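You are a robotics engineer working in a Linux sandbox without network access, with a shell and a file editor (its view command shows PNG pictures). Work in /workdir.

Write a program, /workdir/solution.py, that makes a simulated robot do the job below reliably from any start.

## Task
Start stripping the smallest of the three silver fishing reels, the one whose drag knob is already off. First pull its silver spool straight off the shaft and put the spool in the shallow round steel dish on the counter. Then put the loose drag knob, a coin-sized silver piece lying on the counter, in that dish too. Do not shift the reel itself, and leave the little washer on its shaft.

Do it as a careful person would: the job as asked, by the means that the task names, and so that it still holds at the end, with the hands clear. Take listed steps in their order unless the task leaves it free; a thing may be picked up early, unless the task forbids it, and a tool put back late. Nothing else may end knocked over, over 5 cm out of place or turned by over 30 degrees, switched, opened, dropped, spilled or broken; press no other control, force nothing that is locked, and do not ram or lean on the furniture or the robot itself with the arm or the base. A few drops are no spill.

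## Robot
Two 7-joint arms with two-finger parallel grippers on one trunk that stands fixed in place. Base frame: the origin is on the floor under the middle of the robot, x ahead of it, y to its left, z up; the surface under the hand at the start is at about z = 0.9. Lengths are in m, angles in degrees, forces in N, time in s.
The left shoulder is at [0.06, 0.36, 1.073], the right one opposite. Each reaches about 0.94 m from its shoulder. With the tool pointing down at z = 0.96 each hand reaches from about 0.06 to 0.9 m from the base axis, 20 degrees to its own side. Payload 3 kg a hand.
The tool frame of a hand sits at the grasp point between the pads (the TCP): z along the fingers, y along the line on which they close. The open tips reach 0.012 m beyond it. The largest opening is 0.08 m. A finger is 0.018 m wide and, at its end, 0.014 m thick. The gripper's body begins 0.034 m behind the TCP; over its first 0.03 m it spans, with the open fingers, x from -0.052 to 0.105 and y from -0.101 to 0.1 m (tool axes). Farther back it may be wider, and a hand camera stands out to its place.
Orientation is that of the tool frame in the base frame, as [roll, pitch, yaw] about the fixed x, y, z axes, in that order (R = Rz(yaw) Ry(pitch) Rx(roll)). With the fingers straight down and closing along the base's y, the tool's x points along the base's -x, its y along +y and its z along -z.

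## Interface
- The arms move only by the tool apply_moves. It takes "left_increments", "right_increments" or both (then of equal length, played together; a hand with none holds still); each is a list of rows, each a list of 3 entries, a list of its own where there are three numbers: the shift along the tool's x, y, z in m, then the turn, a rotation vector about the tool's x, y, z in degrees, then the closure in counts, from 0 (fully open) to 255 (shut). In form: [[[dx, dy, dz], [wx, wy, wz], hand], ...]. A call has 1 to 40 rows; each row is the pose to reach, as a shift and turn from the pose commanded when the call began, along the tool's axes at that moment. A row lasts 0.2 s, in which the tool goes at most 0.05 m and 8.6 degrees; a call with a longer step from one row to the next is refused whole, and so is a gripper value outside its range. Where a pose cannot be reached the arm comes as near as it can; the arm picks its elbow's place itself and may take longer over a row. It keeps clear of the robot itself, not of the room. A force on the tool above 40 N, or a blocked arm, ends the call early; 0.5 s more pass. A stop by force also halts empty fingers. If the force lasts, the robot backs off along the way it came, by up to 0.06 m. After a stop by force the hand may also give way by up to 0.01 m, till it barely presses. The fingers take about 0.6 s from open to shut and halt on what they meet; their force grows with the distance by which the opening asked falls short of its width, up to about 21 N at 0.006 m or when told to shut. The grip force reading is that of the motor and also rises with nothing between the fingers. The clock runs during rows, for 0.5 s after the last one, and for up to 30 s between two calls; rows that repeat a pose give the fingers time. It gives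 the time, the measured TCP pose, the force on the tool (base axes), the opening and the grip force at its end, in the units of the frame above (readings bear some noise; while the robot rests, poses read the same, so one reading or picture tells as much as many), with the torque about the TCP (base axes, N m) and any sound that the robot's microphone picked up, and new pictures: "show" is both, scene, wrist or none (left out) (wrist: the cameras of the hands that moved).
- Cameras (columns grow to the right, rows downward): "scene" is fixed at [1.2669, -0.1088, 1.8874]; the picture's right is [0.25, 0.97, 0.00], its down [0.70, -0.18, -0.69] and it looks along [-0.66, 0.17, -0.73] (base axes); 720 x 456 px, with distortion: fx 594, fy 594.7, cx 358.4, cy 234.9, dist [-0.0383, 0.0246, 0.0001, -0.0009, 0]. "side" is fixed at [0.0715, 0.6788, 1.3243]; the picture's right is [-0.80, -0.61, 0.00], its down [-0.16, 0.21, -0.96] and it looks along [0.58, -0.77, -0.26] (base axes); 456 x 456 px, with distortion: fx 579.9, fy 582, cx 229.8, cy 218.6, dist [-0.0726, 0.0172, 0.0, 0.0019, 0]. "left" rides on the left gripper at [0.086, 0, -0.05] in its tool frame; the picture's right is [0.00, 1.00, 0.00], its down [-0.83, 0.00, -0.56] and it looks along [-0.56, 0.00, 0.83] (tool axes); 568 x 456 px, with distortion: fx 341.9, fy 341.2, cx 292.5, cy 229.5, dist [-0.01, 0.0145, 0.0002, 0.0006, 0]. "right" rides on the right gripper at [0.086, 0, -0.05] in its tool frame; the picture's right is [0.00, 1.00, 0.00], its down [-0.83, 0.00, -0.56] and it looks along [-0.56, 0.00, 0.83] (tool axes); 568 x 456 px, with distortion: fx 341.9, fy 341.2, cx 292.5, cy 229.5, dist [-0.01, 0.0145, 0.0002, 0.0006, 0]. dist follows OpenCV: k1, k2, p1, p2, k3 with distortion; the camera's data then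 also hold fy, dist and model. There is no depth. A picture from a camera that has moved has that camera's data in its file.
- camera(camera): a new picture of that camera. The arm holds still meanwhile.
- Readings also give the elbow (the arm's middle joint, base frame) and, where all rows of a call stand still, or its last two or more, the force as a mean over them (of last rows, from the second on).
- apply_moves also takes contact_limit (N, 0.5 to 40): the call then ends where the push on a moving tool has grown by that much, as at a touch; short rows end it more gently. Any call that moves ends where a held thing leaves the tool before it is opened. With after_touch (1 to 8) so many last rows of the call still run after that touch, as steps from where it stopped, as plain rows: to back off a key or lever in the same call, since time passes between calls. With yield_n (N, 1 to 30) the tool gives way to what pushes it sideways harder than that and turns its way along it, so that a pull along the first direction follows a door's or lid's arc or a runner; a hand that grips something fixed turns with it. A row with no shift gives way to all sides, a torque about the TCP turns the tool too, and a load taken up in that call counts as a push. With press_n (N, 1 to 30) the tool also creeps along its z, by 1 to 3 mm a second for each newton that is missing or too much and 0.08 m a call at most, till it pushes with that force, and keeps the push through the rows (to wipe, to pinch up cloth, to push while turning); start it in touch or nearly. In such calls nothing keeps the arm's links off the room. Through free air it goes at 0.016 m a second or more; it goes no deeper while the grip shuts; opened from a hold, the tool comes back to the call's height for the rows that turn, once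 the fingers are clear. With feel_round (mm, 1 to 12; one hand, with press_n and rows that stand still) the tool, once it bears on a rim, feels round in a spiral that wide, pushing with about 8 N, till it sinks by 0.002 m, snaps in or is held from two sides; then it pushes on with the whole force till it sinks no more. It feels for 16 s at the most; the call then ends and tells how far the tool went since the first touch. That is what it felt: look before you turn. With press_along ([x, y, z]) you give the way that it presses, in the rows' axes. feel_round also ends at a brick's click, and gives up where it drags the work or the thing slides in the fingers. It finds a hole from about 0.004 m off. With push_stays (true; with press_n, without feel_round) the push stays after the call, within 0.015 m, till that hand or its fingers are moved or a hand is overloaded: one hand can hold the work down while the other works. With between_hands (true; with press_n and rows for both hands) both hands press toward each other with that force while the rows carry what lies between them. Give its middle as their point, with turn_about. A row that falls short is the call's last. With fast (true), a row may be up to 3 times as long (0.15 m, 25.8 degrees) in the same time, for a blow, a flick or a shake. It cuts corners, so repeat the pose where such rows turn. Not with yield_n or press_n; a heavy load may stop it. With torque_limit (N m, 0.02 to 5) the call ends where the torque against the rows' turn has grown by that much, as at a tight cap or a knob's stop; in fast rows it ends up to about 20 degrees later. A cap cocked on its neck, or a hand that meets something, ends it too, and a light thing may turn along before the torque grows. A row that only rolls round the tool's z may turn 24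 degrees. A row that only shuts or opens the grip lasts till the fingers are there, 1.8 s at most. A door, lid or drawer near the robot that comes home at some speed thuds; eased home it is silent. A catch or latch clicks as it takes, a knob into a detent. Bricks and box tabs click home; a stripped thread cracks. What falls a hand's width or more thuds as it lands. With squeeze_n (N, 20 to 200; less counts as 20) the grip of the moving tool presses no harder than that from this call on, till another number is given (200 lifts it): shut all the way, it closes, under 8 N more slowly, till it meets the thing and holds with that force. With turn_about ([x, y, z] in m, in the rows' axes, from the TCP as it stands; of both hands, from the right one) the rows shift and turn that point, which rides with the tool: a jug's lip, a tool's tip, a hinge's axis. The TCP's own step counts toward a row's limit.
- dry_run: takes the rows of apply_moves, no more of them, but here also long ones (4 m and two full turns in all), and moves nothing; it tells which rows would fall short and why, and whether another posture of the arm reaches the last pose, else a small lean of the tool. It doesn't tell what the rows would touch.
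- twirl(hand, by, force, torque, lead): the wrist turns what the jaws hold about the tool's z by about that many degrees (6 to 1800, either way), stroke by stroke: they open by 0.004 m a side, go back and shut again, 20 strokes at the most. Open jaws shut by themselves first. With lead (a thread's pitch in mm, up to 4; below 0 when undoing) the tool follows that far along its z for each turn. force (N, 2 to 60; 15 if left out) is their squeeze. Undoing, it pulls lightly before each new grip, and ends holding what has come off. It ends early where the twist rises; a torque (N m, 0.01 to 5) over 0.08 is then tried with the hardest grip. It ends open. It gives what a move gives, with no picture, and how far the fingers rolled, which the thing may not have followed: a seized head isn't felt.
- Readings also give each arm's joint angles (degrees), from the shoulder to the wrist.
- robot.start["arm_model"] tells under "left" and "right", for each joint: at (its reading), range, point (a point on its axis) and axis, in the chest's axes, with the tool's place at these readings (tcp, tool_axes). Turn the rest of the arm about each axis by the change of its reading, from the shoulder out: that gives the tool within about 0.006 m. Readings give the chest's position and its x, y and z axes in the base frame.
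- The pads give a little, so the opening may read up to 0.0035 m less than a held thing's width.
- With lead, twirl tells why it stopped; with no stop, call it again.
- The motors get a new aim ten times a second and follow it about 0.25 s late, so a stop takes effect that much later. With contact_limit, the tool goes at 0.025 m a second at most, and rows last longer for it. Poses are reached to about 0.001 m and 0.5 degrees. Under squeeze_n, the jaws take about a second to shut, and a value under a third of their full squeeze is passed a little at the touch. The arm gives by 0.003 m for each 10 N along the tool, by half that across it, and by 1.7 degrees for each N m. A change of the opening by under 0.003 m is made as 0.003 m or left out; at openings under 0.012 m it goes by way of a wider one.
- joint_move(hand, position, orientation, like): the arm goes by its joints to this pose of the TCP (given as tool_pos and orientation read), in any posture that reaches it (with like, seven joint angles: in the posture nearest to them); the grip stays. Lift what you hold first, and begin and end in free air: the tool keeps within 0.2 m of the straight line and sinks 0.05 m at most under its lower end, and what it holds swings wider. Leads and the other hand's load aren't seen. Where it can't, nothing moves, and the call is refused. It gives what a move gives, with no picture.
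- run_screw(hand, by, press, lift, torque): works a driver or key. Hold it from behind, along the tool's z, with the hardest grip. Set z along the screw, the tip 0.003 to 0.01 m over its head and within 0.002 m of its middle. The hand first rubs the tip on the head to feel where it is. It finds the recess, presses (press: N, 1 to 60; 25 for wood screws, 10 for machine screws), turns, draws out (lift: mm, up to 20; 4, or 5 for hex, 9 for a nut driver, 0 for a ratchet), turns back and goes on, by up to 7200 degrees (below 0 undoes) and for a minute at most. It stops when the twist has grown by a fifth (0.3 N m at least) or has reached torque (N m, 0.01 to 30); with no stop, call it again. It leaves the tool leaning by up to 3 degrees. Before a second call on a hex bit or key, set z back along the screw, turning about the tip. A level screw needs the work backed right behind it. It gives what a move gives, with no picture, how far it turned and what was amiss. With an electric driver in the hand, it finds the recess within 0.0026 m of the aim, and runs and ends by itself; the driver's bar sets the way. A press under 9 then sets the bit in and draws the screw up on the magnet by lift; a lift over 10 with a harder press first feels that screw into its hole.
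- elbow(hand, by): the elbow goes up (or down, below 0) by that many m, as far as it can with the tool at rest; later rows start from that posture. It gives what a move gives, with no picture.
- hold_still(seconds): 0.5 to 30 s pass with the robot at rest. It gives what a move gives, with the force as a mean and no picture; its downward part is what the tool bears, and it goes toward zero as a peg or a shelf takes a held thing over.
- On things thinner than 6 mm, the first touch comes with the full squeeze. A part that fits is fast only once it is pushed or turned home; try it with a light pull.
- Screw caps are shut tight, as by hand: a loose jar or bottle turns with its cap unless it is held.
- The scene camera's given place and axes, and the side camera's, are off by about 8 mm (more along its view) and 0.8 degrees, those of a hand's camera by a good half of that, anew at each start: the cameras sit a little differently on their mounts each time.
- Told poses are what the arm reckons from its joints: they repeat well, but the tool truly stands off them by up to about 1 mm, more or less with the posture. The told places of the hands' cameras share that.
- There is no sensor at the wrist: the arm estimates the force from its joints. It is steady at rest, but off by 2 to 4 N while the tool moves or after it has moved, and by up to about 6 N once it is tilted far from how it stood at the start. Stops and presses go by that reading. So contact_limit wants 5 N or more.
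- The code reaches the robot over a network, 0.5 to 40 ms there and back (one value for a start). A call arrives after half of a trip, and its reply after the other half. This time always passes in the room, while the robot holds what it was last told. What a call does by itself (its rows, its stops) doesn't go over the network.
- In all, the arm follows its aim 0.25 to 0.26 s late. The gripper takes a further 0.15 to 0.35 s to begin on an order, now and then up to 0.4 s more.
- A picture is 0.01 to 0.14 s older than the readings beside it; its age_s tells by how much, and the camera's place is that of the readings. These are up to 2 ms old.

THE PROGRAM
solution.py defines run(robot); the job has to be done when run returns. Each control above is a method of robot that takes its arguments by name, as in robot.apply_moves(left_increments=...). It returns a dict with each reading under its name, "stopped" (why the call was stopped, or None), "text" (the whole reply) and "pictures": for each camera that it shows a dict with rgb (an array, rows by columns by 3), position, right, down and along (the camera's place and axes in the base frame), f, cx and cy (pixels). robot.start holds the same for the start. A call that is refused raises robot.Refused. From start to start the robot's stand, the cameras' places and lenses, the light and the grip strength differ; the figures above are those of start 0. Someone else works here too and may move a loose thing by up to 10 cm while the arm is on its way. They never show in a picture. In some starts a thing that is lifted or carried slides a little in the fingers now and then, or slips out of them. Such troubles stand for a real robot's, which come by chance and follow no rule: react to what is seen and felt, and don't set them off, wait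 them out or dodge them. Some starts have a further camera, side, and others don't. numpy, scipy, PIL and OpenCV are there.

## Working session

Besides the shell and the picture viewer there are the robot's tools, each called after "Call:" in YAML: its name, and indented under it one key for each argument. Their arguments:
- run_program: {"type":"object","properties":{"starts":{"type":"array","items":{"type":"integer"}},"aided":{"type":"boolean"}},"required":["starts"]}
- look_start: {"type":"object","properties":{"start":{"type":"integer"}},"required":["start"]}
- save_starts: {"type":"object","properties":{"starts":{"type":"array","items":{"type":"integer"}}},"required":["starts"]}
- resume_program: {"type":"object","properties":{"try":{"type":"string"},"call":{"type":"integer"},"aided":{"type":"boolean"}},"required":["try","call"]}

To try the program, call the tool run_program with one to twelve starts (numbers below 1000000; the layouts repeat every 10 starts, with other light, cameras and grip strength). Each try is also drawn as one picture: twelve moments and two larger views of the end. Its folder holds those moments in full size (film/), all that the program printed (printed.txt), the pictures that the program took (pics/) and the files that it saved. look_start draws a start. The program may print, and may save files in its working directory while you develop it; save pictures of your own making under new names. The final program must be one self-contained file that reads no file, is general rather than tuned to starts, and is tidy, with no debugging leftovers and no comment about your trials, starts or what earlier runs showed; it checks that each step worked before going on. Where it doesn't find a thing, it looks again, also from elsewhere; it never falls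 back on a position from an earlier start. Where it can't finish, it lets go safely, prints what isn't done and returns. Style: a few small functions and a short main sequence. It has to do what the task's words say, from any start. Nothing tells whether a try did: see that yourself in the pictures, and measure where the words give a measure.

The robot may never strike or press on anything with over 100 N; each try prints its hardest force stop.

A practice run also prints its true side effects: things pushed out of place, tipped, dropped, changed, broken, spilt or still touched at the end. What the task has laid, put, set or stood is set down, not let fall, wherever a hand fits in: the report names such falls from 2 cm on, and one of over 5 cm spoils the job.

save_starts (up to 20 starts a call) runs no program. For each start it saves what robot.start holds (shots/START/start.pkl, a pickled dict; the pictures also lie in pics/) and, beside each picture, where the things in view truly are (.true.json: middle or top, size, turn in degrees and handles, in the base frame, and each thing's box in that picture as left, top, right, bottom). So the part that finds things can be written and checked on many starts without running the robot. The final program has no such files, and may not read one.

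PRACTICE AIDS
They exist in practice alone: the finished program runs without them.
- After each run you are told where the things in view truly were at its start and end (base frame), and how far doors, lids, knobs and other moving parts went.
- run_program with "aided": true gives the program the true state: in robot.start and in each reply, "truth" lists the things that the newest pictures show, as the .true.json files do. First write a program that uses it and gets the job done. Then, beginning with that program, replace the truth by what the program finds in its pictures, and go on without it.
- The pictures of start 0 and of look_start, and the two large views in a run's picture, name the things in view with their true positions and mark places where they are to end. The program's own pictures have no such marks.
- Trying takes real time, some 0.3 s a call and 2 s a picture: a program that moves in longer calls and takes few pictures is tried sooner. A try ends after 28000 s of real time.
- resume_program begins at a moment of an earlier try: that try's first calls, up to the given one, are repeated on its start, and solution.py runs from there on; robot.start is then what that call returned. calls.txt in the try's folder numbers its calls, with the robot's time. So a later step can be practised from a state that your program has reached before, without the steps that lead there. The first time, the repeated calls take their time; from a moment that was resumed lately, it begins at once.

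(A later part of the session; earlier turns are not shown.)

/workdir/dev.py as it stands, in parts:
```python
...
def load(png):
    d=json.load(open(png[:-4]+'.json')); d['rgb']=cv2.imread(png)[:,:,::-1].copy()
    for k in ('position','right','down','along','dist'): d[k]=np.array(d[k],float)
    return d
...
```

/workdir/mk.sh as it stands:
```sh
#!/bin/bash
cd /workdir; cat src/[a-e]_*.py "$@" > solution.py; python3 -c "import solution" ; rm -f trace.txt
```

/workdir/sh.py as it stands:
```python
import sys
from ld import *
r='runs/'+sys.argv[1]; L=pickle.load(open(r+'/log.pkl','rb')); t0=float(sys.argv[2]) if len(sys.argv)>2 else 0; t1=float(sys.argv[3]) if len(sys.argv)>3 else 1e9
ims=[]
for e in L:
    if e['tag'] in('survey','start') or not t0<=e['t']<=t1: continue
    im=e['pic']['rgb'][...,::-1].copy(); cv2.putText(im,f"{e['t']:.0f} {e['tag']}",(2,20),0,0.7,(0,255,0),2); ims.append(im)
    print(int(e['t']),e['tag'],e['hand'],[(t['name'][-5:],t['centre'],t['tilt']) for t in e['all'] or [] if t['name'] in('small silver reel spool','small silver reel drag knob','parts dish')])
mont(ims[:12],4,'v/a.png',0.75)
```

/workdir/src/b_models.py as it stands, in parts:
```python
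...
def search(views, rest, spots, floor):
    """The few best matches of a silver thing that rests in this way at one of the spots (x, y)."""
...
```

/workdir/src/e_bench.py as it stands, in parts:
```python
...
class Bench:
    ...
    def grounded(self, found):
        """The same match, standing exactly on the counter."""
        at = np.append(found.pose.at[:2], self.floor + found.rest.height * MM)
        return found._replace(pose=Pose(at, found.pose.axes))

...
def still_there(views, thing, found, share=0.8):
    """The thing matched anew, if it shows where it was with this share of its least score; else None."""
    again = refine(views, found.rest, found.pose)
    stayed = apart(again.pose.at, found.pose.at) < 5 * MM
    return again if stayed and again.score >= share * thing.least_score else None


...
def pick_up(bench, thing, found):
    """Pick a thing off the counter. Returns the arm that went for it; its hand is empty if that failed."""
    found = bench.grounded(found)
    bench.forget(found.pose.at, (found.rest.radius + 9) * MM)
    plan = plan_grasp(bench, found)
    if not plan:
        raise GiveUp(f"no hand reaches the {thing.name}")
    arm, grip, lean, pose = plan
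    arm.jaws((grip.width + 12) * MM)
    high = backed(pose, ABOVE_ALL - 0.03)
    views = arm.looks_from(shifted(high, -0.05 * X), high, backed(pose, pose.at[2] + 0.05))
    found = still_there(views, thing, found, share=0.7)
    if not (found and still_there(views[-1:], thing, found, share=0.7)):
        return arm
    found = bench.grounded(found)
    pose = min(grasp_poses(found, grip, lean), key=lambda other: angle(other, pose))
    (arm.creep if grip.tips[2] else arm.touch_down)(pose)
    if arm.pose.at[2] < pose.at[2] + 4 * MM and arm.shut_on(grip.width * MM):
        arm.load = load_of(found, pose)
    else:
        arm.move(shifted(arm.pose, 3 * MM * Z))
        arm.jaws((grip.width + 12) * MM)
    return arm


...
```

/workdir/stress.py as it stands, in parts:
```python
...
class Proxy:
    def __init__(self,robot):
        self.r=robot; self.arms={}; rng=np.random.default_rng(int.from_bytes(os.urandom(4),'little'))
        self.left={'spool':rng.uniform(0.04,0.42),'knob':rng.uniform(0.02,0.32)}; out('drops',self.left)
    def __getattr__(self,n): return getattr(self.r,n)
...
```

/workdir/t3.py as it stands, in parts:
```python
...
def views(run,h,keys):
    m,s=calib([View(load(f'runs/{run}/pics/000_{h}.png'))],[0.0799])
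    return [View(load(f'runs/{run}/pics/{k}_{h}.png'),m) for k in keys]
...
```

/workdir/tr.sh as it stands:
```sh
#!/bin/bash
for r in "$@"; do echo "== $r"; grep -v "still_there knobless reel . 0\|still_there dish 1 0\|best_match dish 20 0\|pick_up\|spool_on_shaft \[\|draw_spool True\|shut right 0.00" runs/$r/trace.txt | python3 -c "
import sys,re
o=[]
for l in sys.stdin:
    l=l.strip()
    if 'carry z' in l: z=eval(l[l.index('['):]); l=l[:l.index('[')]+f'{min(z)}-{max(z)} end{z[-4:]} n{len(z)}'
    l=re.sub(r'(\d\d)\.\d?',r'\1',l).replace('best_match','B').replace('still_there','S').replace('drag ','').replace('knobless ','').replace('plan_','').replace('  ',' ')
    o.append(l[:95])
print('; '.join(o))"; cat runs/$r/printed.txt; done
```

```bash
cd /workdir; ./tr.sh 038_start33; python3 - <<'E'
import pickle
L=pickle.load(open('runs/038_start33/log.pkl','rb')); last=None
for e in L[22:]:
    for t in e['all'] or []:
        if t['name']=='small silver reel':
            k=(t['centre'],t['yaw'])
            if k!=last: print(int(e.get('t',0)),e['tag'],k); last=k
E
```

```text
== 038_start33
186 B spool 20 0.36@[619 95 920]az58; 186 grasp right w38 -25 [605 104 940]y148; 222 S spool 3 0.33@[619 97 921]az59; 222 S spool 1 0.33@[619 97 921]az59; 227 shut right 0.0368 [605 106 940]y149; 227 set_down [390 -81 944]y149; 233 carry z 969-1017 end[977, 977, 973, 969] n16; 238 touch [390 -81 944]y149; 294 B spool 20 0.44@[404 -89 923]az62; 294 B knob 20 0.50@[707 -15 898 ]z1; 294 grasp right w27 0 [707 -15 912 ]y90; 333 S knob 3 0.40@[707 -15 900]z1; 333 S knob 1 None 0.22@[715 -10 900]z1; 385 B spool 20 0.45@[404 -90 924]az60; 385 B knob 20 0.65@[778 43 898]z1; 385 grasp right w27 -12 [782 42 913]y160; 424 S knob 3 0.55@[780 44 901 ]z1; 424 S knob 1 0.61@[780 44 901 ]z1; 429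 touch [783 43 914 ]y160; 430 shut right 0.0246 [783 43 914 ]y160; 430 set_down [ 446 -113 917 ]y145; 438 carry z 941-969 end[945, 945, 941, 941] n25; 443 touch [ 446 -113 920]y145; 496 B spool 20 0.45@[404 -89 924]az61; 496 B knob 20 0.59@[ 443 -112 902]z1
145 survey ([0.642, 0.061, 0.938], -105.0)
232 sight_dish ([0.643, 0.06, 0.938], -104.0)
```

```bash
cd /workdir; sed -i "s/'spool':rng.uniform(0.04,0.42)/'spool':rng.uniform(0.03,0.26)/" stress.py; ./mk.sh devlog.py stress.py; awk 'length>120' src/*.py | wc -l; wc -l src/*.py
```

```text
0
  195 src/a_views.py
  163 src/b_models.py
   83 src/c_relief.py
  153 src/d_arm.py
  401 src/e_bench.py
  995 total
```

Call:
run_program:
  starts: [35,36,37,38,39,40,41]
  aided: true

```text
start 35: the program ran to its end; ended at 521 s after 389 calls; force stops 0; side effects: none; picture: runs/039_start35/film.png
truly, at the start (base frame, m): small silver reel middle [0.694, 0.064, 0.938], turned -103.0 degrees; small silver reel spool middle [0.722, 0.08, 0.962], turned -103.0 degrees; parts dish middle [0.473, -0.1, 0.911], turned -90.0 degrees; small silver reel drag knob middle [0.757, -0.015, 0.906], turned -90.0 degrees; bronze reel drag knob middle [0.678, 0.377, 1.002], turned -93.0 degrees; bronze reel bail middle [0.701, 0.348, 1.0], turned to -0.0 degrees (shut 0.0, open 118.0); bronze reel spool middle [0.682, 0.359, 0.98], turned -93.0 degrees; bronze reel rotor middle [0.686, 0.344, 0.96], turned to -0.0 degrees (shut 0.0, open 360.0); bronze reel middle [0.648, 0.332, 0.949], turned -93.0 degrees; large silver reel bail middle [0.748, -0.34, 0.996], turned to -0.0 degrees (shut 0.0, open 118.0); crumpled tissue middle [0.665, -0.273, 0.912], its own corners [[0.686, -0.202, 0.911], [0.731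, -0.221, 0.914], [0.639, -0.339, 0.9], [0.619, -0.344, 0.91]], 20% lying open; small silver reel bail middle [0.741, 0.092, 0.959], turned to -0.0 degrees (shut 0.0, open 118.0); small silver reel rotor middle [0.723, 0.068, 0.946], turned to -0.0 degrees (shut 0.0, open 360.0); bronze reel crank middle [0.688, 0.366, 0.917], turned to -0.0 degrees (shut 0.0, open 360.0); large silver reel drag knob middle [0.777, -0.316, 1.005], turned -115.0 degrees; medium silver reel drag knob middle [0.773, -0.181, 0.99], turned -129.0 degrees
truly, at the end (base frame, m): small silver reel middle [0.693, 0.063, 0.938], turned -105.0 degrees; small silver reel spool middle [0.494, -0.1, 0.923], turned -143.0 degrees; parts dish middle [0.473, -0.1, 0.911], turned -90.0 degrees; small silver reel drag knob middle [0.449, -0.098, 0.91], turned -141.0 degrees; bronze reel spool middle [0.682, 0.359, 0.98], turned -93.0 degrees; bronze reel bail middle [0.701, 0.348, 1.0], turned to -0.0 degrees (shut 0.0, open 118.0); bronze reel rotor middle [0.686, 0.344, 0.96], turned to -0.0 degrees (shut 0.0, open 360.0); bronze reel middle [0.648, 0.332, 0.949], turned -93.0 degrees; large silver reel bail middle [0.748, -0.34, 0.996], turned to -0.0 degrees (shut 0.0, open 118.0); bronze reel grip middle [0.691, 0.421, 0.917], turned to 0.0 degrees (shut 0.0, open 360.0); crumpled tissue middle [0.665, -0.273, 0.912], its own corners [[0.686, -0.202, 0.911], [0.731, -0.221, 0.914], [0.639, -0.339, 0.9], [0.619, -0.344, 0.91]], 20% lying open; banner middle [0.549, 0.67, 0.983], its own corners [[0.455, 0.846, 0.982], [0.396, 0.554, 0.979], [0.634, 0.5, 0.981], [0.693, 0.793, 0.984]], 100% lying open; large silver reel drag knob middle [0.777, -0.316, 1.005], turned -115.0 degrees; large silver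 reel spool middle [0.775, -0.335, 0.982], turned -115.0 degrees; large silver reel rotor middle [0.773, -0.352, 0.962], turned to 0.0 degrees (shut 0.0, open 360.0); pen middle [0.71, -0.46, 0.904], turned -145.0 degrees
truly, parts that move: bronze reel bail turns from 0 (shut) to 118 (open) degrees: -0 at the start, -0 to -0 on the way, -0 at the end; bronze reel rotor turns from 0 (shut) to 360 (open) degrees: -0 at the start, -0 to -0 on the way, -0 at the end; large silver reel bail turns from 0 (shut) to 118 (open) degrees: -0 at the start, -0 to -0 on the way, -0 at the end; small silver reel bail turns from 0 (shut) to 118 (open) degrees: -0 at the start, -0 to -0 on the way, -0 at the end; small silver reel rotor turns from 0 (shut) to 360 (open) degrees: -0 at the start, -3.3 to 0.1 on the way, -3.3 at the end; bronze reel crank turns from 0 (shut) to 360 (open) degrees: -0 at the start, -0 to -0 on the way, -0 at the end; bronze reel grip turns from 0 (shut) to 360 (open) degrees: 0 at the start, 0 to 0 on the way, 0 at the end; small silver reel grip turns from 0 (shut) to 360 (open) degrees: 0 at the start, -4.3 to 7.8 on the way, -4.3 at the end

start 36: the program ran to its end; ended at 527 s after 384 calls; force stops 0; side effects: none; picture: runs/039_start36/film.png
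truly, at the start (base frame, m): small silver reel middle [0.644, 0.064, 0.938], turned -103.0 degrees; small silver reel spool middle [0.672, 0.08, 0.962], turned -103.0 degrees; parts dish middle [0.423, -0.1, 0.911], turned -90.0 degrees; small silver reel drag knob middle [0.707, -0.015, 0.906], turned -90.0 degrees; large silver reel bail middle [0.698, -0.34, 0.996], turned to -0.0 degrees (shut 0.0, open 118.0); large silver reel drag knob middle [0.727, -0.316, 1.005], turned -115.0 degrees; large silver reel spool middle [0.725, -0.335, 0.982], turned -115.0 degrees; bronze reel bail middle [0.651, 0.348, 1.0], turned to -0.0 degrees (shut 0.0, open 118.0); bronze reel drag knob middle [0.628, 0.377, 1.002], turned -93.0 degrees; bronze reel spool middle [0.632, 0.359, 0.98], turned -93.0 degrees; large silver reel rotor middle [0.723, -0.352, 0.962], turned to 0.0 degrees (shut 0.0, open 360.0); medium silver reel drag knob middle [0.723, -0.181, 0.99], turned -129.0 degrees; medium silver reel bail middle [0.738, -0.208, 0.979], turned to -0.0 degrees (shut 0.0, open 118.0); bronze reel rotor middle [0.636, 0.344, 0.96], turned to -0.0 degrees (shut 0.0, open 360.0); medium silver reel spool middle [0.716, -0.196, 0.97], turned -129.0 degrees; medium silver reel rotor middle [0.711, -0.209, 0.953], turned to -0.0 degrees (shut 0.0, open 360.0)
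truly, at the end (base frame, m): small silver reel middle [0.643, 0.063, 0.938], turned -105.0 degrees; small silver reel spool middle [0.433, -0.081, 0.926], turned -40.0 degrees; parts dish middle [0.423, -0.099, 0.911], turned -90.0 degrees; small silver reel drag knob middle [0.411, -0.12, 0.91], turned -65.0 degrees; bronze reel drag knob middle [0.628, 0.377, 1.002], turned -93.0 degrees; bronze reel spool middle [0.632, 0.359, 0.98], turned -93.0 degrees; bronze reel bail middle [0.651, 0.348, 1.0], turned to -0.0 degrees (shut 0.0, open 118.0); bronze reel rotor middle [0.636, 0.344, 0.96], turned to -0.0 degrees (shut 0.0, open 360.0); large silver reel bail middle [0.698, -0.34, 0.996], turned to -0.0 degrees (shut 0.0, open 118.0); bronze reel middle [0.598, 0.332, 0.949], turned -93.0 degrees; bronze reel anti-reverse switch middle [0.664, 0.327, 0.944], turned to -22.0 degrees (shut -22.0, open 22.0); large silver reel drag knob middle [0.727, -0.316, 1.005], turned -115.0 degrees; crumpled tissue middle [0.615, -0.273, 0.912], its own corners [[0.636, -0.202, 0.911], [0.681, -0.221, 0.914], [0.589, -0.338, 0.9], [0.569, -0.344, 0.91]], 20% lying open; large silver reel spool middle [0.725, -0.335, 0.982], turned -115.0 degrees; large silver reel rotor middle [0.723, -0.352, 0.962], turned to 0.0 degrees (shut 0.0, open 360.0); banner middle [0.499, 0.67, 0.983], its own corners [[0.405, 0.846, 0.982], [0.346, 0.554, 0.979], [0.584, 0.5, 0.981], [0.643, 0.793, 0.984]], 100% lying open
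truly, parts that move: large silver reel bail turns from 0 (shut) to 118 (open) degrees: -0 at the start, -0 to -0 on the way, -0 at the end; bronze reel bail turns from 0 (shut) to 118 (open) degrees: -0 at the start, -0 to -0 on the way, -0 at the end; large silver reel rotor turns from 0 (shut) to 360 (open) degrees: 0 at the start, 0 to 0 on the way, 0 at the end; medium silver reel bail turns from 0 (shut) to 118 (open) degrees: -0 at the start, -0 to -0 on the way, -0 at the end; bronze reel rotor turns from 0 (shut) to 360 (open) degrees: -0 at the start, -0 to -0 on the way, -0 at the end; medium silver reel rotor turns from 0 (shut) to 360 (open) degrees: -0 at the start, -0 to -0 on the way, -0 at the end; medium silver reel anti-reverse switch turns from -22 (shut) to 22 (open) degrees: -22 at the start, -22 to -22 on the way, -22 at the end; bronze reel anti-reverse switch turns from -22 (shut) to 22 (open) degrees: -22 at the start, -22 to -22 on the way, -22 at the end

start 37: the program ran to its end; ended at 535 s after 384 calls; force stops 0; side effects: none; picture: runs/039_start37/film.png
truly, at the start (base frame, m): small silver reel middle [0.694, 0.114, 0.938], turned -103.0 degrees; small silver reel spool middle [0.722, 0.13, 0.962], turned -103.0 degrees; parts dish middle [0.473, -0.05, 0.911], turned -90.0 degrees; small silver reel drag knob middle [0.757, 0.035, 0.906], turned -90.0 degrees; bronze reel drag knob middle [0.678, 0.427, 1.002], turned -93.0 degrees; bronze reel bail middle [0.701, 0.398, 1.0], turned to -0.0 degrees (shut 0.0, open 118.0); bronze reel spool middle [0.682, 0.409, 0.98], turned -93.0 degrees; bronze reel rotor middle [0.686, 0.394, 0.96], turned to -0.0 degrees (shut 0.0, open 360.0); bronze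 reel middle [0.648, 0.382, 0.949], turned -93.0 degrees; bronze reel anti-reverse switch middle [0.714, 0.377, 0.944], turned to -22.0 degrees (shut -22.0, open 22.0); large silver reel bail middle [0.748, -0.29, 0.996], turned to -0.0 degrees (shut 0.0, open 118.0); crumpled tissue middle [0.665, -0.223, 0.912], its own corners [[0.686, -0.152, 0.911], [0.731, -0.171, 0.914], [0.639, -0.289, 0.9], [0.619, -0.294, 0.91]], 20% lying open; bronze reel crank middle [0.688, 0.416, 0.917], turned to -0.0 degrees (shut 0.0, open 360.0); large silver reel drag knob middle [0.777, -0.266, 1.005], turned -115.0 degrees; small silver reel bail middle [0.741, 0.142, 0.959], turned to -0.0 degrees (shut 0.0, open 118.0); medium silver reel drag knob middle [0.773, -0.131, 0.99], turned -129.0 degrees
truly, at the end (base frame, m): small silver reel middle [0.694, 0.112, 0.938], turned -106.0 degrees; small silver reel spool middle [0.463, -0.031, 0.923], turned -180.0 degrees; parts dish middle [0.474, -0.049, 0.911], turned -90.0 degrees; small silver reel drag knob middle [0.485, -0.071, 0.91], turned -120.0 degrees; bronze reel drag knob middle [0.678, 0.427, 1.002], turned -93.0 degrees; bronze reel spool middle [0.682, 0.409, 0.98], turned -93.0 degrees; bronze reel bail middle [0.701, 0.398, 1.0], turned to -0.0 degrees (shut 0.0, open 118.0); bronze reel rotor middle [0.686, 0.394, 0.96], turned to -0.0 degrees (shut 0.0, open 360.0); bronze reel middle [0.648, 0.382, 0.949], turned -93.0 degrees; bronze reel anti-reverse switch middle [0.714, 0.377, 0.944], turned to -22.0 degrees (shut -22.0, open 22.0); bronze reel crank middle [0.688, 0.416, 0.917], turned to -0.0 degrees (shut 0.0, open 360.0); large silver reel bail middle [0.748, -0.29, 0.996], turned to -0.0 degrees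 (shut 0.0, open 118.0); bronze reel grip middle [0.691, 0.471, 0.917], turned to 0.0 degrees (shut 0.0, open 360.0); crumpled tissue middle [0.665, -0.223, 0.912], its own corners [[0.686, -0.152, 0.911], [0.731, -0.171, 0.914], [0.639, -0.289, 0.9], [0.619, -0.294, 0.91]], 20% lying open; pen middle [0.71, -0.41, 0.904], turned -145.0 degrees; large silver reel drag knob middle [0.777, -0.266, 1.005], turned -115.0 degrees
truly, parts that move: bronze reel bail turns from 0 (shut) to 118 (open) degrees: -0 at the start, -0 to -0 on the way, -0 at the end; bronze reel rotor turns from 0 (shut) to 360 (open) degrees: -0 at the start, -0 to -0 on the way, -0 at the end; bronze reel anti-reverse switch turns from -22 (shut) to 22 (open) degrees: -22 at the start, -22 to -22 on the way, -22 at the end; large silver reel bail turns from 0 (shut) to 118 (open) degrees: -0 at the start, -0 to -0 on the way, -0 at the end; bronze reel crank turns from 0 (shut) to 360 (open) degrees: -0 at the start, -0 to -0 on the way, -0 at the end; small silver reel bail turns from 0 (shut) to 118 (open) degrees: -0 at the start, -0 to -0 on the way, -0 at the end; bronze reel grip turns from 0 (shut) to 360 (open) degrees: 0 at the start, 0 to 0 on the way, 0 at the end; small silver reel grip turns from 0 (shut) to 360 (open) degrees: 0 at the start, -13.1 to 1.3 on the way, -12.7 at the end

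start 38: the program ran to its end; ended at 521 s after 388 calls; force stops 0; side effects: none; picture: runs/039_start38/film.png
truly, at the start (base frame, m): small silver reel middle [0.694, 0.064, 0.938], turned -103.0 degrees; small silver reel spool middle [0.722, 0.081, 0.962], turned -103.0 degrees; parts dish middle [0.473, -0.1, 0.911], turned -90.0 degrees; small silver reel drag knob middle [0.757, -0.015, 0.906], turned -90.0 degrees; bronze reel drag knob middle [0.678, 0.378, 1.002], turned -93.0 degrees; bronze reel bail middle [0.701, 0.348, 1.0], turned to -0.0 degrees (shut 0.0, open 118.0); bronze reel spool middle [0.682, 0.36, 0.98], turned -93.0 degrees; bronze reel rotor middle [0.686, 0.344, 0.96], turned to -0.0 degrees (shut 0.0, open 360.0); bronze reel middle [0.648, 0.332, 0.949], turned -93.0 degrees; bronze reel anti-reverse switch middle [0.714, 0.328, 0.944], turned to -22.0 degrees (shut -22.0, open 22.0); bronze reel crank middle [0.688, 0.367, 0.917], turned to -0.0 degrees (shut 0.0, open 360.0); bronze reel grip middle [0.691, 0.421, 0.917], turned to 0.0 degrees (shut 0.0, open 360.0); small silver reel bail middle [0.741, 0.093, 0.959], turned to -0.0 degrees (shut 0.0, open 118.0); small silver reel rotor middle [0.723, 0.068, 0.946], turned to -0.0 degrees (shut 0.0, open 360.0); small silver reel grip middle [0.737, 0.127, 0.913], turned to 0.0 degrees (shut 0.0, open 360.0); small silver reel crank middle [0.728, 0.085, 0.913], turned to -0.0 degrees (shut 0.0, open 360.0)
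truly, at the end (base frame, m): small silver reel middle [0.693, 0.063, 0.938], turned -105.0 degrees; small silver reel spool middle [0.463, -0.082, 0.923], turned -154.0 degrees; parts dish middle [0.473, -0.102, 0.911], turned -91.0 degrees; small silver reel drag knob middle [0.485, -0.122, 0.91], turned -123.0 degrees; bronze reel drag knob middle [0.678, 0.378, 1.002], turned -93.0 degrees; bronze reel spool middle [0.682, 0.36, 0.98], turned -93.0 degrees; bronze reel bail middle [0.701, 0.348, 1.0], turned to -0.0 degrees (shut 0.0, open 118.0); bronze reel rotor middle [0.686, 0.344, 0.96], turned to -0.0 degrees (shut 0.0, open 360.0); bronze reel middle [0.648, 0.332, 0.949], turned -93.0 degrees; large silver reel bail middle [0.748, -0.34, 0.996], turned to -0.0 degrees (shut 0.0, open 118.0); bronze reel crank middle [0.688, 0.367, 0.917], turned to -0.0 degrees (shut 0.0, open 360.0); bronze reel anti-reverse switch middle [0.714, 0.328, 0.944], turned to -22.0 degrees (shut -22.0, open 22.0); banner middle [0.548, 0.67, 0.983], its own corners [[0.455, 0.846, 0.982], [0.396, 0.554, 0.979], [0.634, 0.5, 0.981], [0.693, 0.793, 0.984]], 100% lying open; crumpled tissue middle [0.665, -0.272, 0.912], its own corners [[0.686, -0.201, 0.911], [0.731, -0.221, 0.914], [0.639, -0.338, 0.9], [0.619, -0.344, 0.91]], 20% lying open; large silver reel drag knob middle [0.777, -0.316, 1.005], turned -115.0 degrees; large silver reel spool middle [0.775, -0.335, 0.982], turned -115.0 degrees
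truly, parts that move: bronze reel bail turns from 0 (shut) to 118 (open) degrees: -0 at the start, -0 to -0 on the way, -0 at the end; bronze reel rotor turns from 0 (shut) to 360 (open) degrees: -0 at the start, -0 to -0 on the way, -0 at the end; bronze reel anti-reverse switch turns from -22 (shut) to 22 (open) degrees: -22 at the start, -22 to -22 on the way, -22 at the end; bronze reel crank turns from 0 (shut) to 360 (open) degrees: -0 at the start, -0 to -0 on the way, -0 at the end; bronze reel grip turns from 0 (shut) to 360 (open) degrees: 0 at the start, 0 to 0 on the way, 0 at the end; small silver reel bail turns from 0 (shut) to 118 (open) degrees: -0 at the start, -0 to -0 on the way, -0 at the end; small silver reel rotor turns from 0 (shut) to 360 (open) degrees: -0 at the start, -3.4 to 0.1 on the way, -3.3 at the end; small silver reel grip turns from 0 (shut) to 360 (open) degrees: 0 at the start, -10.9 to 2.2 on the way, -10.6 at the end

start 39: the program ran to its end; ended at 603 s after 449 calls; force stops 0; side effects: none; picture: runs/039_start39/film.png
truly, at the start (base frame, m): small silver reel middle [0.644, 0.064, 0.938], turned -103.0 degrees; small silver reel spool middle [0.672, 0.08, 0.962], turned -103.0 degrees; parts dish middle [0.423, -0.1, 0.911], turned -90.0 degrees; small silver reel drag knob middle [0.707, -0.015, 0.906], turned -90.0 degrees; bronze reel bail middle [0.651, 0.348, 1.0], turned to -0.0 degrees (shut 0.0, open 118.0); bronze reel drag knob middle [0.628, 0.377, 1.002], turned -93.0 degrees; bronze reel spool middle [0.632, 0.359, 0.98], turned -93.0 degrees; bronze reel rotor middle [0.636, 0.344, 0.96], turned to -0.0 degrees (shut 0.0, open 360.0); bronze reel anti-reverse switch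 middle [0.664, 0.327, 0.944], turned to -22.0 degrees (shut -22.0, open 22.0); bronze reel middle [0.598, 0.332, 0.949], turned -93.0 degrees; small silver reel bail middle [0.691, 0.092, 0.959], turned to -0.0 degrees (shut 0.0, open 118.0); medium silver reel drag knob middle [0.723, -0.181, 0.99], turned -129.0 degrees; small silver reel rotor middle [0.673, 0.068, 0.946], turned to -0.0 degrees (shut 0.0, open 360.0); bronze reel crank middle [0.638, 0.366, 0.917], turned to -0.0 degrees (shut 0.0, open 360.0); large silver reel drag knob middle [0.727, -0.316, 1.005], turned -115.0 degrees; large silver reel bail middle [0.698, -0.34, 0.996], turned to -0.0 degrees (shut 0.0, open 118.0)
truly, at the end (base frame, m): small silver reel middle [0.643, 0.063, 0.938], turned -105.0 degrees; small silver reel spool middle [0.444, -0.097, 0.923], turned -135.0 degrees; parts dish middle [0.423, -0.099, 0.911], turned -91.0 degrees; small silver reel drag knob middle [0.4, -0.098, 0.91], turned -37.0 degrees; bronze reel drag knob middle [0.628, 0.377, 1.002], turned -93.0 degrees; bronze reel spool middle [0.632, 0.359, 0.98], turned -93.0 degrees; bronze reel bail middle [0.651, 0.348, 1.0], turned to -0.0 degrees (shut 0.0, open 118.0); bronze reel rotor middle [0.636, 0.344, 0.96], turned to -0.0 degrees (shut 0.0, open 360.0); large silver reel bail middle [0.698, -0.34, 0.996], turned to -0.0 degrees (shut 0.0, open 118.0); bronze reel middle [0.598, 0.332, 0.949], turned -93.0 degrees; bronze reel anti-reverse switch middle [0.664, 0.327, 0.944], turned to -22.0 degrees (shut -22.0, open 22.0); bronze reel crank middle [0.638, 0.366, 0.917], turned to -0.0 degrees (shut 0.0, open 360.0); bronze reel grip middle [0.641, 0.421, 0.917], turned to 0.0 degrees (shut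 0.0, open 360.0); large silver reel drag knob middle [0.727, -0.316, 1.005], turned -115.0 degrees; crumpled tissue middle [0.615, -0.273, 0.912], its own corners [[0.636, -0.202, 0.911], [0.681, -0.221, 0.914], [0.589, -0.338, 0.9], [0.569, -0.344, 0.91]], 20% lying open; large silver reel spool middle [0.725, -0.335, 0.982], turned -115.0 degrees
truly, parts that move: bronze reel bail turns from 0 (shut) to 118 (open) degrees: -0 at the start, -0 to -0 on the way, -0 at the end; bronze reel rotor turns from 0 (shut) to 360 (open) degrees: -0 at the start, -0 to -0 on the way, -0 at the end; bronze reel anti-reverse switch turns from -22 (shut) to 22 (open) degrees: -22 at the start, -22 to -22 on the way, -22 at the end; small silver reel bail turns from 0 (shut) to 118 (open) degrees: -0 at the start, -0 to -0 on the way, -0 at the end; small silver reel rotor turns from 0 (shut) to 360 (open) degrees: -0 at the start, -3.4 to -0 on the way, -3.4 at the end; bronze reel crank turns from 0 (shut) to 360 (open) degrees: -0 at the start, -0 to -0 on the way, -0 at the end; large silver reel bail turns from 0 (shut) to 118 (open) degrees: -0 at the start, -0 to -0 on the way, -0 at the end; medium silver reel bail turns from 0 (shut) to 118 (open) degrees: -0 at the start, -0 to -0 on the way, -0 at the end

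start 40: the program ran to its end; ended at 610 s after 448 calls; force stops 0; side effects: none; picture: runs/039_start40/film.png
truly, at the start (base frame, m): small silver reel middle [0.644, 0.064, 0.938], turned -103.0 degrees; small silver reel spool middle [0.672, 0.08, 0.962], turned -103.0 degrees; parts dish middle [0.423, -0.1, 0.911], turned -90.0 degrees; small silver reel drag knob middle [0.707, -0.015, 0.906], turned -90.0 degrees; medium silver reel drag knob middle [0.723, -0.181, 0.99], turned -129.0 degrees; medium silver reel spool middle [0.716, -0.196, 0.97], turned -129.0 degrees; crumpled tissue middle [0.615, -0.273, 0.912], its own corners [[0.636, -0.202, 0.911], [0.681, -0.221, 0.914], [0.589, -0.338, 0.9], [0.569, -0.344, 0.91]], 20% lying open; medium silver reel rotor middle [0.711, -0.209, 0.953], turned to -0.0 degrees (shut 0.0, open 360.0); medium silver reel bail middle [0.738, -0.208, 0.979], turned to -0.0 degrees (shut 0.0, open 118.0); large silver reel bail middle [0.698, -0.34, 0.996], turned to -0.0 degrees (shut 0.0, open 118.0); medium silver reel middle [0.68, -0.199, 0.943], turned -129.0 degrees; large silver reel drag knob middle [0.727, -0.316, 1.005], turned -115.0 degrees; large silver reel spool middle [0.725, -0.335, 0.982], turned -115.0 degrees; torn tissue scrap middle [0.682, -0.079, 0.906], its own corners [[0.654, -0.092, 0.902], [0.689, -0.105, 0.9], [0.698, -0.074, 0.902], [0.679, -0.052, 0.9]], 64% lying open; bronze reel bail middle [0.651, 0.348, 1.0], turned to -0.0 degrees (shut 0.0, open 118.0); medium silver reel crank middle [0.725, -0.194, 0.915], turned to -0.0 degrees (shut 0.0, open 360.0)
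truly, at the end (base frame, m): small silver reel middle [0.637, 0.062, 0.938], turned -104.0 degrees; small silver reel spool middle [0.414, -0.081, 0.923], turned -70.0 degrees; parts dish middle [0.425, -0.099, 0.911], turned -90.0 degrees; small silver reel drag knob middle [0.436, -0.12, 0.91], turned -136.0 degrees; bronze reel drag knob middle [0.628, 0.377, 1.002], turned -93.0 degrees; bronze reel spool middle [0.632, 0.359, 0.98], turned -93.0 degrees; bronze reel bail middle [0.651, 0.348, 1.0], turned to -0.0 degrees (shut 0.0, open 118.0); bronze reel rotor middle [0.636, 0.344, 0.96], turned to -0.0 degrees (shut 0.0, open 360.0); large silver reel bail middle [0.698, -0.34, 0.996], turned to -0.0 degrees (shut 0.0, open 118.0); bronze reel middle [0.598, 0.332, 0.949], turned -93.0 degrees; bronze reel anti-reverse switch middle [0.664, 0.327, 0.944], turned to -22.0 degrees (shut -22.0, open 22.0); bronze reel crank middle [0.638, 0.366, 0.917], turned to -0.0 degrees (shut 0.0, open 360.0); bronze reel grip middle [0.641, 0.421, 0.917], turned to 0.0 degrees (shut 0.0, open 360.0); large silver reel drag knob middle [0.727, -0.316, 1.005], turned -115.0 degrees; crumpled tissue middle [0.615, -0.273, 0.912], its own corners [[0.636, -0.202, 0.911], [0.681, -0.221, 0.914], [0.589, -0.338, 0.9], [0.569, -0.344, 0.91]], 20% lying open; large silver reel spool middle [0.725, -0.335, 0.982], turned -115.0 degrees
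truly, parts that move: medium silver reel rotor turns from 0 (shut) to 360 (open) degrees: -0 at the start, -0 to -0 on the way, -0 at the end; medium silver reel bail turns from 0 (shut) to 118 (open) degrees: -0 at the start, -0 to -0 on the way, -0 at the end; large silver reel bail turns from 0 (shut) to 118 (open) degrees: -0 at the start, -0 to -0 on the way, -0 at the end; bronze reel bail turns from 0 (shut) to 118 (open) degrees: -0 at the start, -0 to -0 on the way, -0 at the end; medium silver reel crank turns from 0 (shut) to 360 (open) degrees: -0 at the start, -0 to -0 on the way, -0 at the end; bronze reel rotor turns from 0 (shut) to 360 (open) degrees: -0 at the start, -0 to -0 on the way, -0 at the end; bronze reel anti-reverse switch turns from -22 (shut) to 22 (open) degrees: -22 at the start, -22 to -22 on the way, -22 at the end; bronze reel crank turns from 0 (shut) to 360 (open) degrees: -0 at the start, -0 to -0 on the way, -0 at the end

start 41: the program ran to its end; ended at 613 s after 448 calls; force stops 0; side effects: none; picture: runs/039_start41/film.png
truly, at the start (base frame, m): small silver reel middle [0.694, 0.114, 0.938], turned -103.0 degrees; small silver reel spool middle [0.722, 0.13, 0.962], turned -103.0 degrees; parts dish middle [0.473, -0.05, 0.911], turned -90.0 degrees; small silver reel drag knob middle [0.757, 0.035, 0.906], turned -90.0 degrees; bronze reel bail middle [0.701, 0.398, 1.0], turned to -0.0 degrees (shut 0.0, open 118.0); bronze reel drag knob middle [0.678, 0.427, 1.002], turned -93.0 degrees; bronze reel spool middle [0.682, 0.409, 0.98], turned -93.0 degrees; bronze reel rotor middle [0.686, 0.394, 0.96], turned to -0.0 degrees (shut 0.0, open 360.0); bronze reel middle [0.648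, 0.382, 0.949], turned -93.0 degrees; bronze reel anti-reverse switch middle [0.714, 0.377, 0.944], turned to -22.0 degrees (shut -22.0, open 22.0); large silver reel bail middle [0.748, -0.29, 0.996], turned to -0.0 degrees (shut 0.0, open 118.0); large silver reel drag knob middle [0.777, -0.266, 1.005], turned -115.0 degrees; bronze reel crank middle [0.688, 0.416, 0.917], turned to -0.0 degrees (shut 0.0, open 360.0); medium silver reel drag knob middle [0.773, -0.131, 0.99], turned -129.0 degrees; large silver reel spool middle [0.775, -0.285, 0.982], turned -115.0 degrees; small silver reel bail middle [0.741, 0.142, 0.959], turned to -0.0 degrees (shut 0.0, open 118.0)
truly, at the end (base frame, m): small silver reel middle [0.689, 0.106, 0.938], turned -100.0 degrees; small silver reel spool middle [0.474, -0.028, 0.923], turned 96.0 degrees; parts dish middle [0.473, -0.049, 0.911], turned -91.0 degrees; small silver reel drag knob middle [0.474, -0.073, 0.91], turned -121.0 degrees; bronze reel drag knob middle [0.678, 0.427, 1.002], turned -93.0 degrees; bronze reel spool middle [0.682, 0.409, 0.98], turned -93.0 degrees; bronze reel bail middle [0.701, 0.398, 1.0], turned to -0.0 degrees (shut 0.0, open 118.0); bronze reel rotor middle [0.686, 0.394, 0.96], turned to -0.0 degrees (shut 0.0, open 360.0); bronze reel middle [0.648, 0.382, 0.949], turned -93.0 degrees; bronze reel anti-reverse switch middle [0.714, 0.377, 0.944], turned to -22.0 degrees (shut -22.0, open 22.0); bronze reel crank middle [0.688, 0.416, 0.917], turned to -0.0 degrees (shut 0.0, open 360.0); large silver reel bail middle [0.748, -0.29, 0.996], turned to -0.0 degrees (shut 0.0, open 118.0); crumpled tissue middle [0.665, -0.223, 0.912], its own corners [[0.686, -0.152, 0.911], [0.731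, -0.171, 0.914], [0.639, -0.289, 0.9], [0.619, -0.294, 0.91]], 20% lying open; pen middle [0.71, -0.41, 0.904], turned -145.0 degrees; large silver reel drag knob middle [0.777, -0.266, 1.005], turned -115.0 degrees; large silver reel spool middle [0.775, -0.285, 0.982], turned -115.0 degrees
truly, parts that move: bronze reel bail turns from 0 (shut) to 118 (open) degrees: -0 at the start, -0 to -0 on the way, -0 at the end; bronze reel rotor turns from 0 (shut) to 360 (open) degrees: -0 at the start, -0 to -0 on the way, -0 at the end; bronze reel anti-reverse switch turns from -22 (shut) to 22 (open) degrees: -22 at the start, -22 to -22 on the way, -22 at the end; large silver reel bail turns from 0 (shut) to 118 (open) degrees: -0 at the start, -0 to -0 on the way, -0 at the end; bronze reel crank turns from 0 (shut) to 360 (open) degrees: -0 at the start, -0 to -0 on the way, -0 at the end; small silver reel bail turns from 0 (shut) to 118 (open) degrees: -0 at the start, -0 to -0 on the way, -0 at the end; medium silver reel bail turns from 0 (shut) to 118 (open) degrees: -0 at the start, -0 to -0 on the way, -0 at the end; medium silver reel rotor turns from 0 (shut) to 360 (open) degrees: -0 at the start, -0 to -0 on the way, -0 at the end
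```

```bash
cd /workdir; cat > rl.py <<'E'
import pickle,sys
for r in sys.argv[1:]:
  L=pickle.load(open(f'runs/{r}/log.pkl','rb')); last=None; o=[]; tl=0
  for e in L:
    for t in e['all'] or []:
        if t['name']=='small silver reel':
            k=(t['centre'][:2],t['yaw'])
            if k!=last: o.append(f"({tl})-{int(e.get('t',0))} {e['tag']} {k}"); last=k
            tl=int(e.get('t',0))
  print(r,'; '.join(o))
E
python3 rl.py 039_start40 039_start41 039_start39; ./tr.sh 039_start40 039_start41; grep -h DROP runs/039_start3[5-9]/trace.txt; cat runs/039_*/printed.txt
```

```text
039_start40 (0)-0 start ([0.644, 0.064], -103.0); (89)-92 spool_on_shaft ([0.643, 0.064], -103.0); (93)-132 survey ([0.642, 0.062], -105.0); (210)-228 survey ([0.637, 0.062], -104.0)
039_start41 (0)-0 start ([0.694, 0.114], -103.0); (87)-90 spool_on_shaft ([0.693, 0.114], -103.0); (91)-129 survey ([0.692, 0.108], -101.0); (204)-222 survey ([0.693, 0.108], -102.0); (300)-311 sight_dish ([0.689, 0.106], -100.0)
039_start39 (0)-0 start ([0.644, 0.064], -103.0); (92)-93 spool_on_shaft ([0.643, 0.064], -103.0); (93)-116 take_aside ([0.643, 0.063], -105.0)
== 039_start40
0 drops {'spool': 0.09735172916318934, 'knob': 0.14824007562507754}; 52 B reel 20 0.40@[671 80 960]az94; 103 shut left 0.0428 [670 84 966]y78; 103 load [ 0. 0. 27] [-0. 0. -1.]; 115 DROP spool [([0.633, 0.098, 0.919], 0)]; 120 STOP the held thing left the tool [ 618 130 1008]y48; 120 short left [ 618 130 1008]y48 [ 594 131 1002]y33 [-2, 13, 22, 113, 11, 53, 62]; 120 take_aside None; 174 B spool 20 0.51@[633 97 916]z1; 174 grasp left w43 -35 [632 99 925]y110; 210 S spool 3 0.48@[633 97 919]z1; 210 S spool 1 0.19@[636 96 919]z1; 214 touch [631 100 930 ]y110; 270 B spool 20 0.53@[627 148 917]z1; 270 grasp left w43 12 [629 145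 925]y-60; 305 S spool 3 0.58@[627 148 919]z1; 305 S spool 1 0.56@[627 148 919]z1; 310 shut left 0.0428 [628 145 925]y-60; 310 set_down [414 -84 929]y-60; 315 carry z 954-954 end[954, 954, 954, 954] n19; 320 touch [414 -84 929]y-60; 371 B spool 20 0.51@[412 -82 921]z1; 371 B knob 20 0.60@[707 -16 896]z1; 371 grasp right w27 0 [707 -16 911]y90; 410 S knob 3 0.57@[707 -16 900 ]z1; 410 S knob 1 0.55@[707 -16 900 ]z1; 414 touch [707 -17 912 ]y90; 416 shut right 0.0262 [707 -16 912]y90; 416 set_down [ 434 -121 915]y120; 416 DROP knob [([0.584, -0.063, 0.906], 0)]; 422 STOP the held thing left the tool [544 -79 940]y108; 422 short right [544 -79 940]y108 [ 434 -121 940]y120 [25, 12, 5, 124, -2, 44, -77]; 422 carry z 940-940 end[940, 940, 940, 940] n16; 473 B spool 20 0.54@[412 -82 920]z1; 473 B knob 20 0.63@[584 -64 896]z1; 473 grasp right w27 0 [584 -64 911]y-0; 509 S knob 3 0.52@[583 -63 898]z1; 509 S knob 1 0.45@[583 -63 898]z1; 514 touch [584 -63 912 ]y0; 515 shut right 0.0269 [584 -63 912 ]y0; 515 set_down [ 435 -121 915]y-60; 519 carry z 940-940 end[940, 940, 940, 940] n10; 524 touch [ 435 -121 916]y-60; 579 B spool 20 0.51@[414 -81 920 ]z1; 579 B knob 20 0.54@[ 436 -121 900]z1
== 039_start41
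0 drops {'spool': 0.10680586014566448, 'knob': 0.05610753340542003}; 52 B reel 20 0.43@[721 131 960]az94; 100 shut left 0.0427 [720 135 966]y78; 100 load [ 0. -0. 27] [-0. 0. -1.]; 112 DROP spool [([0.678, 0.14, 0.919], 0)]; 118 STOP the held thing left the tool [ 660 181 1005]y43; 118 short left [ 660 181 1005]y43 [ 644 181 1002]y33 [-2, 18, 18, 106, 5, 57, 56]; 118 take_aside None; 168 B spool 20 0.53@[678 141 918]z1; 168 grasp left w43 -25 [678 141 925]y-170; 204 S spool 3 0.61@[678 140 918]z1; 204 S spool 1 0.60@[677 140 918]z1; 207 touch [672 138 944 ]y-170; 264 B spool 20 0.51@[678 141 918]z1; 264 grasp left w43 -35 [677 142 925]y110; 300 S spool 3 0.65@[678 140 918]z1; 300 S spool 1 0.66@[678 140 918]z1; 306 shut left 0.043 [677 142 925]y110; 306 set_down [473 -26 929]y95; 312 carry z 954-1010 end[962, 962, 962, 958] n17; 318 touch [473 -26 929]y95; 371 B spool 20 0.53@[473 -28 920]z1; 371 B knob 20 0.62@[758 35 897]z1; 371 grasp left w27 0 [758 35 911]y90; 410 S knob 3 0.49@[757  35 899]z1; 410 S knob 1 0.46@[757 36 899]z1; 415 touch [757 35 911]y90; 416 shut left 0.0262 [757 35 911]y90; 416 set_down [473 -73 915]y90; 416 DROP knob [([0.715, 0.011, 0.906], 0)]; 422 STOP the held thing left the tool [692 -0.6 939]y90; 422 short left [692 -0.6 939]y90 [473 -73 940]y90 [46, 42, -22, 79, 16, 62, 111]; 422 carry z 940-940 end[940, 940, 940, 940] n18; 474 B spool 20 0.54@[473 -28 921]z1; 474 B knob 20 0.58@[716 11 898 ]z1; 474 grasp right w27 0 [716 11 911]y120; 512 S knob 3 0.60@[715 11 899]z1; 512 S knob 1 0.63@[715 11 899]z1; 516 touch [715 11 912]y120; 518 shut right 0.0266 [715 11 912]y120; 518 set_down [473 -73 915]y90; 522 carry z 940-940 end[940, 940, 940, 940] n15; 527 touch [473 -72 916]y89; 581 B spool 20 0.53@[474 -27 921]z1; 581 B knob 20 0.43@[474 -73 901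]z1
115 DROP spool [([0.581, 0.074, 0.919], 0)]
324 DROP knob [([0.588, -0.012, 0.906], 0)]
122 DROP spool [([0.568, 0.141, 0.922], 89)]
331 DROP knob [([0.566, -0.113, 0.906], 0)]
118 DROP spool [([0.602, 0.15, 0.919], 0)]
328 DROP knob [([0.556, -0.076, 0.906], 0)]
117 DROP spool [([0.639, 0.122, 0.919], 0)]
324 DROP knob [([0.602, -0.065, 0.906], 0)]
116 DROP spool [([0.58, 0.153, 0.919], 0)]
408 DROP knob [([0.653, -0.046, 0.906], 0)]
```

```bash
cd /workdir; python3 sh.py 039_start40 200 215; python3 - <<'E'
import pickle
L=pickle.load(open('runs/039_start40/log.pkl','rb'))
print([(int(e['t']),t['centre']) for e in L if 210<e.get('t',0)<232 for t in e['all'] if t['name']=='small silver reel spool'][:3])
E
grep -h "still_there spool\|still_there drag" runs/03[3689]_*/trace.txt | sed 's/drag knob/knob/' | awk '{print $3,$4,$5,$6}' | sed 's/@.*//' | sort | awk '{k=$1" "$2; a[k]=a[k]" "$3($3=="None"?$4:"")} END{for(k in a)print k,a[k]}'
```

```text
207 pick_up left [('spool', [0.633, 0.098, 0.919], 0), (' dish', [0.423, -0.1, 0.911], 0), (' knob', [0.707, -0.015, 0.906], 0)]
209 pick_up left [('spool', [0.633, 0.098, 0.919], 0), (' dish', [0.423, -0.1, 0.911], 0), (' knob', [0.707, -0.015, 0.906], 0)]
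210 pick_up left [('spool', [0.626, 0.15, 0.919], 0), (' dish', [0.423, -0.1, 0.911], 0), (' knob', [0.707, -0.015, 0.906], 0)]
[(210, [0.626, 0.15, 0.919]), (228, [0.627, 0.149, 0.919]), (230, [0.627, 0.149, 0.919])]
spool 3  0.30 0.31 0.33 0.33 0.39 0.43 0.44 0.48 0.49 0.49 0.55 0.56 0.56 0.57 0.57 0.58 0.58 0.60 0.61 0.65
knob 1  0.35 0.41 0.41 0.44 0.45 0.45 0.46 0.46 0.46 0.46 0.47 0.47 0.48 0.48 0.50 0.51 0.51 0.52 0.52 0.52 0.54 0.54 0.55 0.55 0.55 0.57 0.58 0.59 0.59 0.60 0.60 0.61 0.61 0.63 0.65 None0.14 None0.22 None0.41
knob 3  0.31 0.33 0.40 0.43 0.45 0.46 0.46 0.48 0.49 0.49 0.50 0.51 0.51 0.51 0.51 0.51 0.52 0.52 0.52 0.53 0.53 0.54 0.54 0.54 0.55 0.55 0.55 0.55 0.56 0.56 0.56 0.56 0.57 0.57 0.57 0.57 0.59 0.60
spool 1  0.19 0.30 0.30 0.33 0.37 0.39 0.41 0.55 0.55 0.56 0.57 0.59 0.59 0.60 0.60 0.60 0.63 0.66 0.70 None0.11
```

View /workdir/v/a.png

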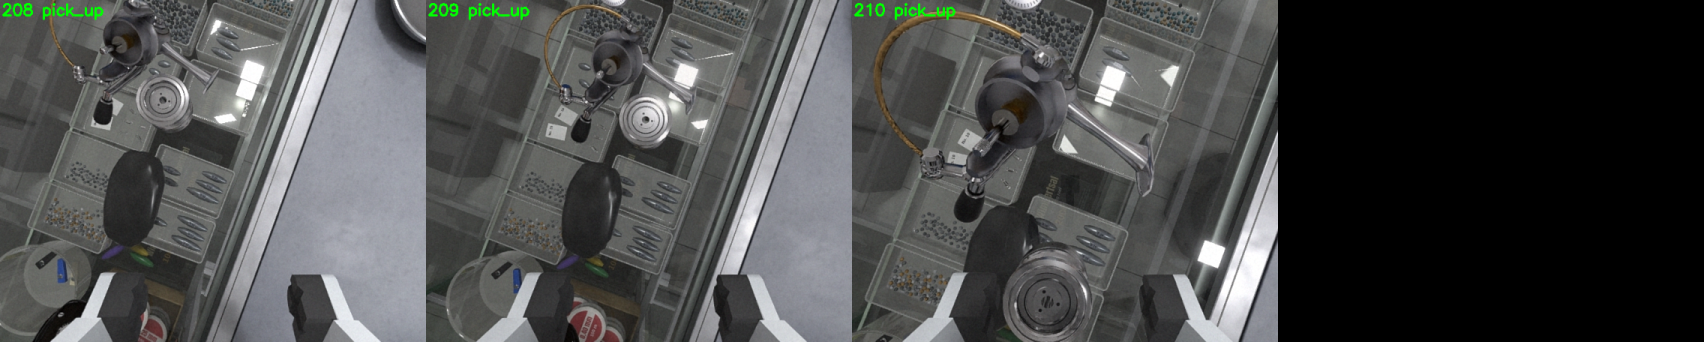

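```bash
cd /workdir; python3 - <<'E'
import glob,re
R=[]
for f in sorted(glob.glob('runs/03[3-9]_*/trace.txt')):
    L=open(f).read().split('\n')
    for a,b in zip(L,L[1:]):
        m=re.search(r'still_there (spool|drag knob) 3 ([\d.]+)@',a); n=re.search(r'still_there (spool|drag knob) 1 (None )?([\d.]+)@',b)
        if m and n: R.append((round(float(n[3])/float(m[2]),2),m[1][-5:],bool(n[2]),f[5:16]))
print(sorted(R)[:12],len(R))
p='src/e_bench.py'; s=open(p).read()
old=s[s.index("    found = still_there(views, thing, found, share=0.7)"):s.index("    found = bench.grounded(found)\n    pose = min(")]
new='''    found = still_there(views, thing, found, share=0.7)
    latest = found and still_there(views[-1:], thing, found, share=0.7)
    if not (latest and latest.score > 0.6 * found.score):
        return arm
'''
s=s.replace(old,new); open(p,'w').write(s)
E
sed -n '/^def pick_up/,/^# ---/p' src/e_bench.py
```

```text
[(0.26, 'spool', True, '039_start39'), (0.4, 'spool', False, '039_start40'), (0.45, ' knob', True, '036_start30'), (0.55, ' knob', True, '038_start33'), (0.64, ' knob', False, '039_start39'), (0.75, ' knob', False, '036_start33'), (0.8, ' knob', False, '036_start30'), (0.84, ' knob', False, '039_start36'), (0.86, ' knob', False, '033_start25'), (0.87, ' knob', False, '039_start40'), (0.88, ' knob', False, '035_start26'), (0.88, ' knob', False, '039_start38')] 60
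def pick_up(bench, thing, found):
    """Pick a thing off the counter. Returns the arm that went for it; its hand is empty if that failed."""
    found = bench.grounded(found)
    bench.forget(found.pose.at, (found.rest.radius + 9) * MM)
    plan = plan_grasp(bench, found)
    if not plan:
        raise GiveUp(f"no hand reaches the {thing.name}")
    arm, grip, lean, pose = plan
    arm.jaws((grip.width + 12) * MM)
    high = backed(pose, ABOVE_ALL - 0.03)
    views = arm.looks_from(shifted(high, -0.05 * X), high, backed(pose, pose.at[2] + 0.05))
    found = still_there(views, thing, found, share=0.7)
    latest = found and still_there(views[-1:], thing, found, share=0.7)
    if not (latest and latest.score > 0.6 * found.score):
        return arm
    found = bench.grounded(found)
    pose = min(grasp_poses(found, grip, lean), key=lambda other: angle(other, pose))
    (arm.creep if grip.tips[2] else arm.touch_down)(pose)
    if arm.pose.at[2] < pose.at[2] + 4 * MM and arm.shut_on(grip.width * MM):
        arm.load = load_of(found, pose)
    else:
        arm.move(shifted(arm.pose, 3 * MM * Z))
        arm.jaws((grip.width + 12) * MM)
    return arm


# ---------------------------------------------------------------- carrying and setting down
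```

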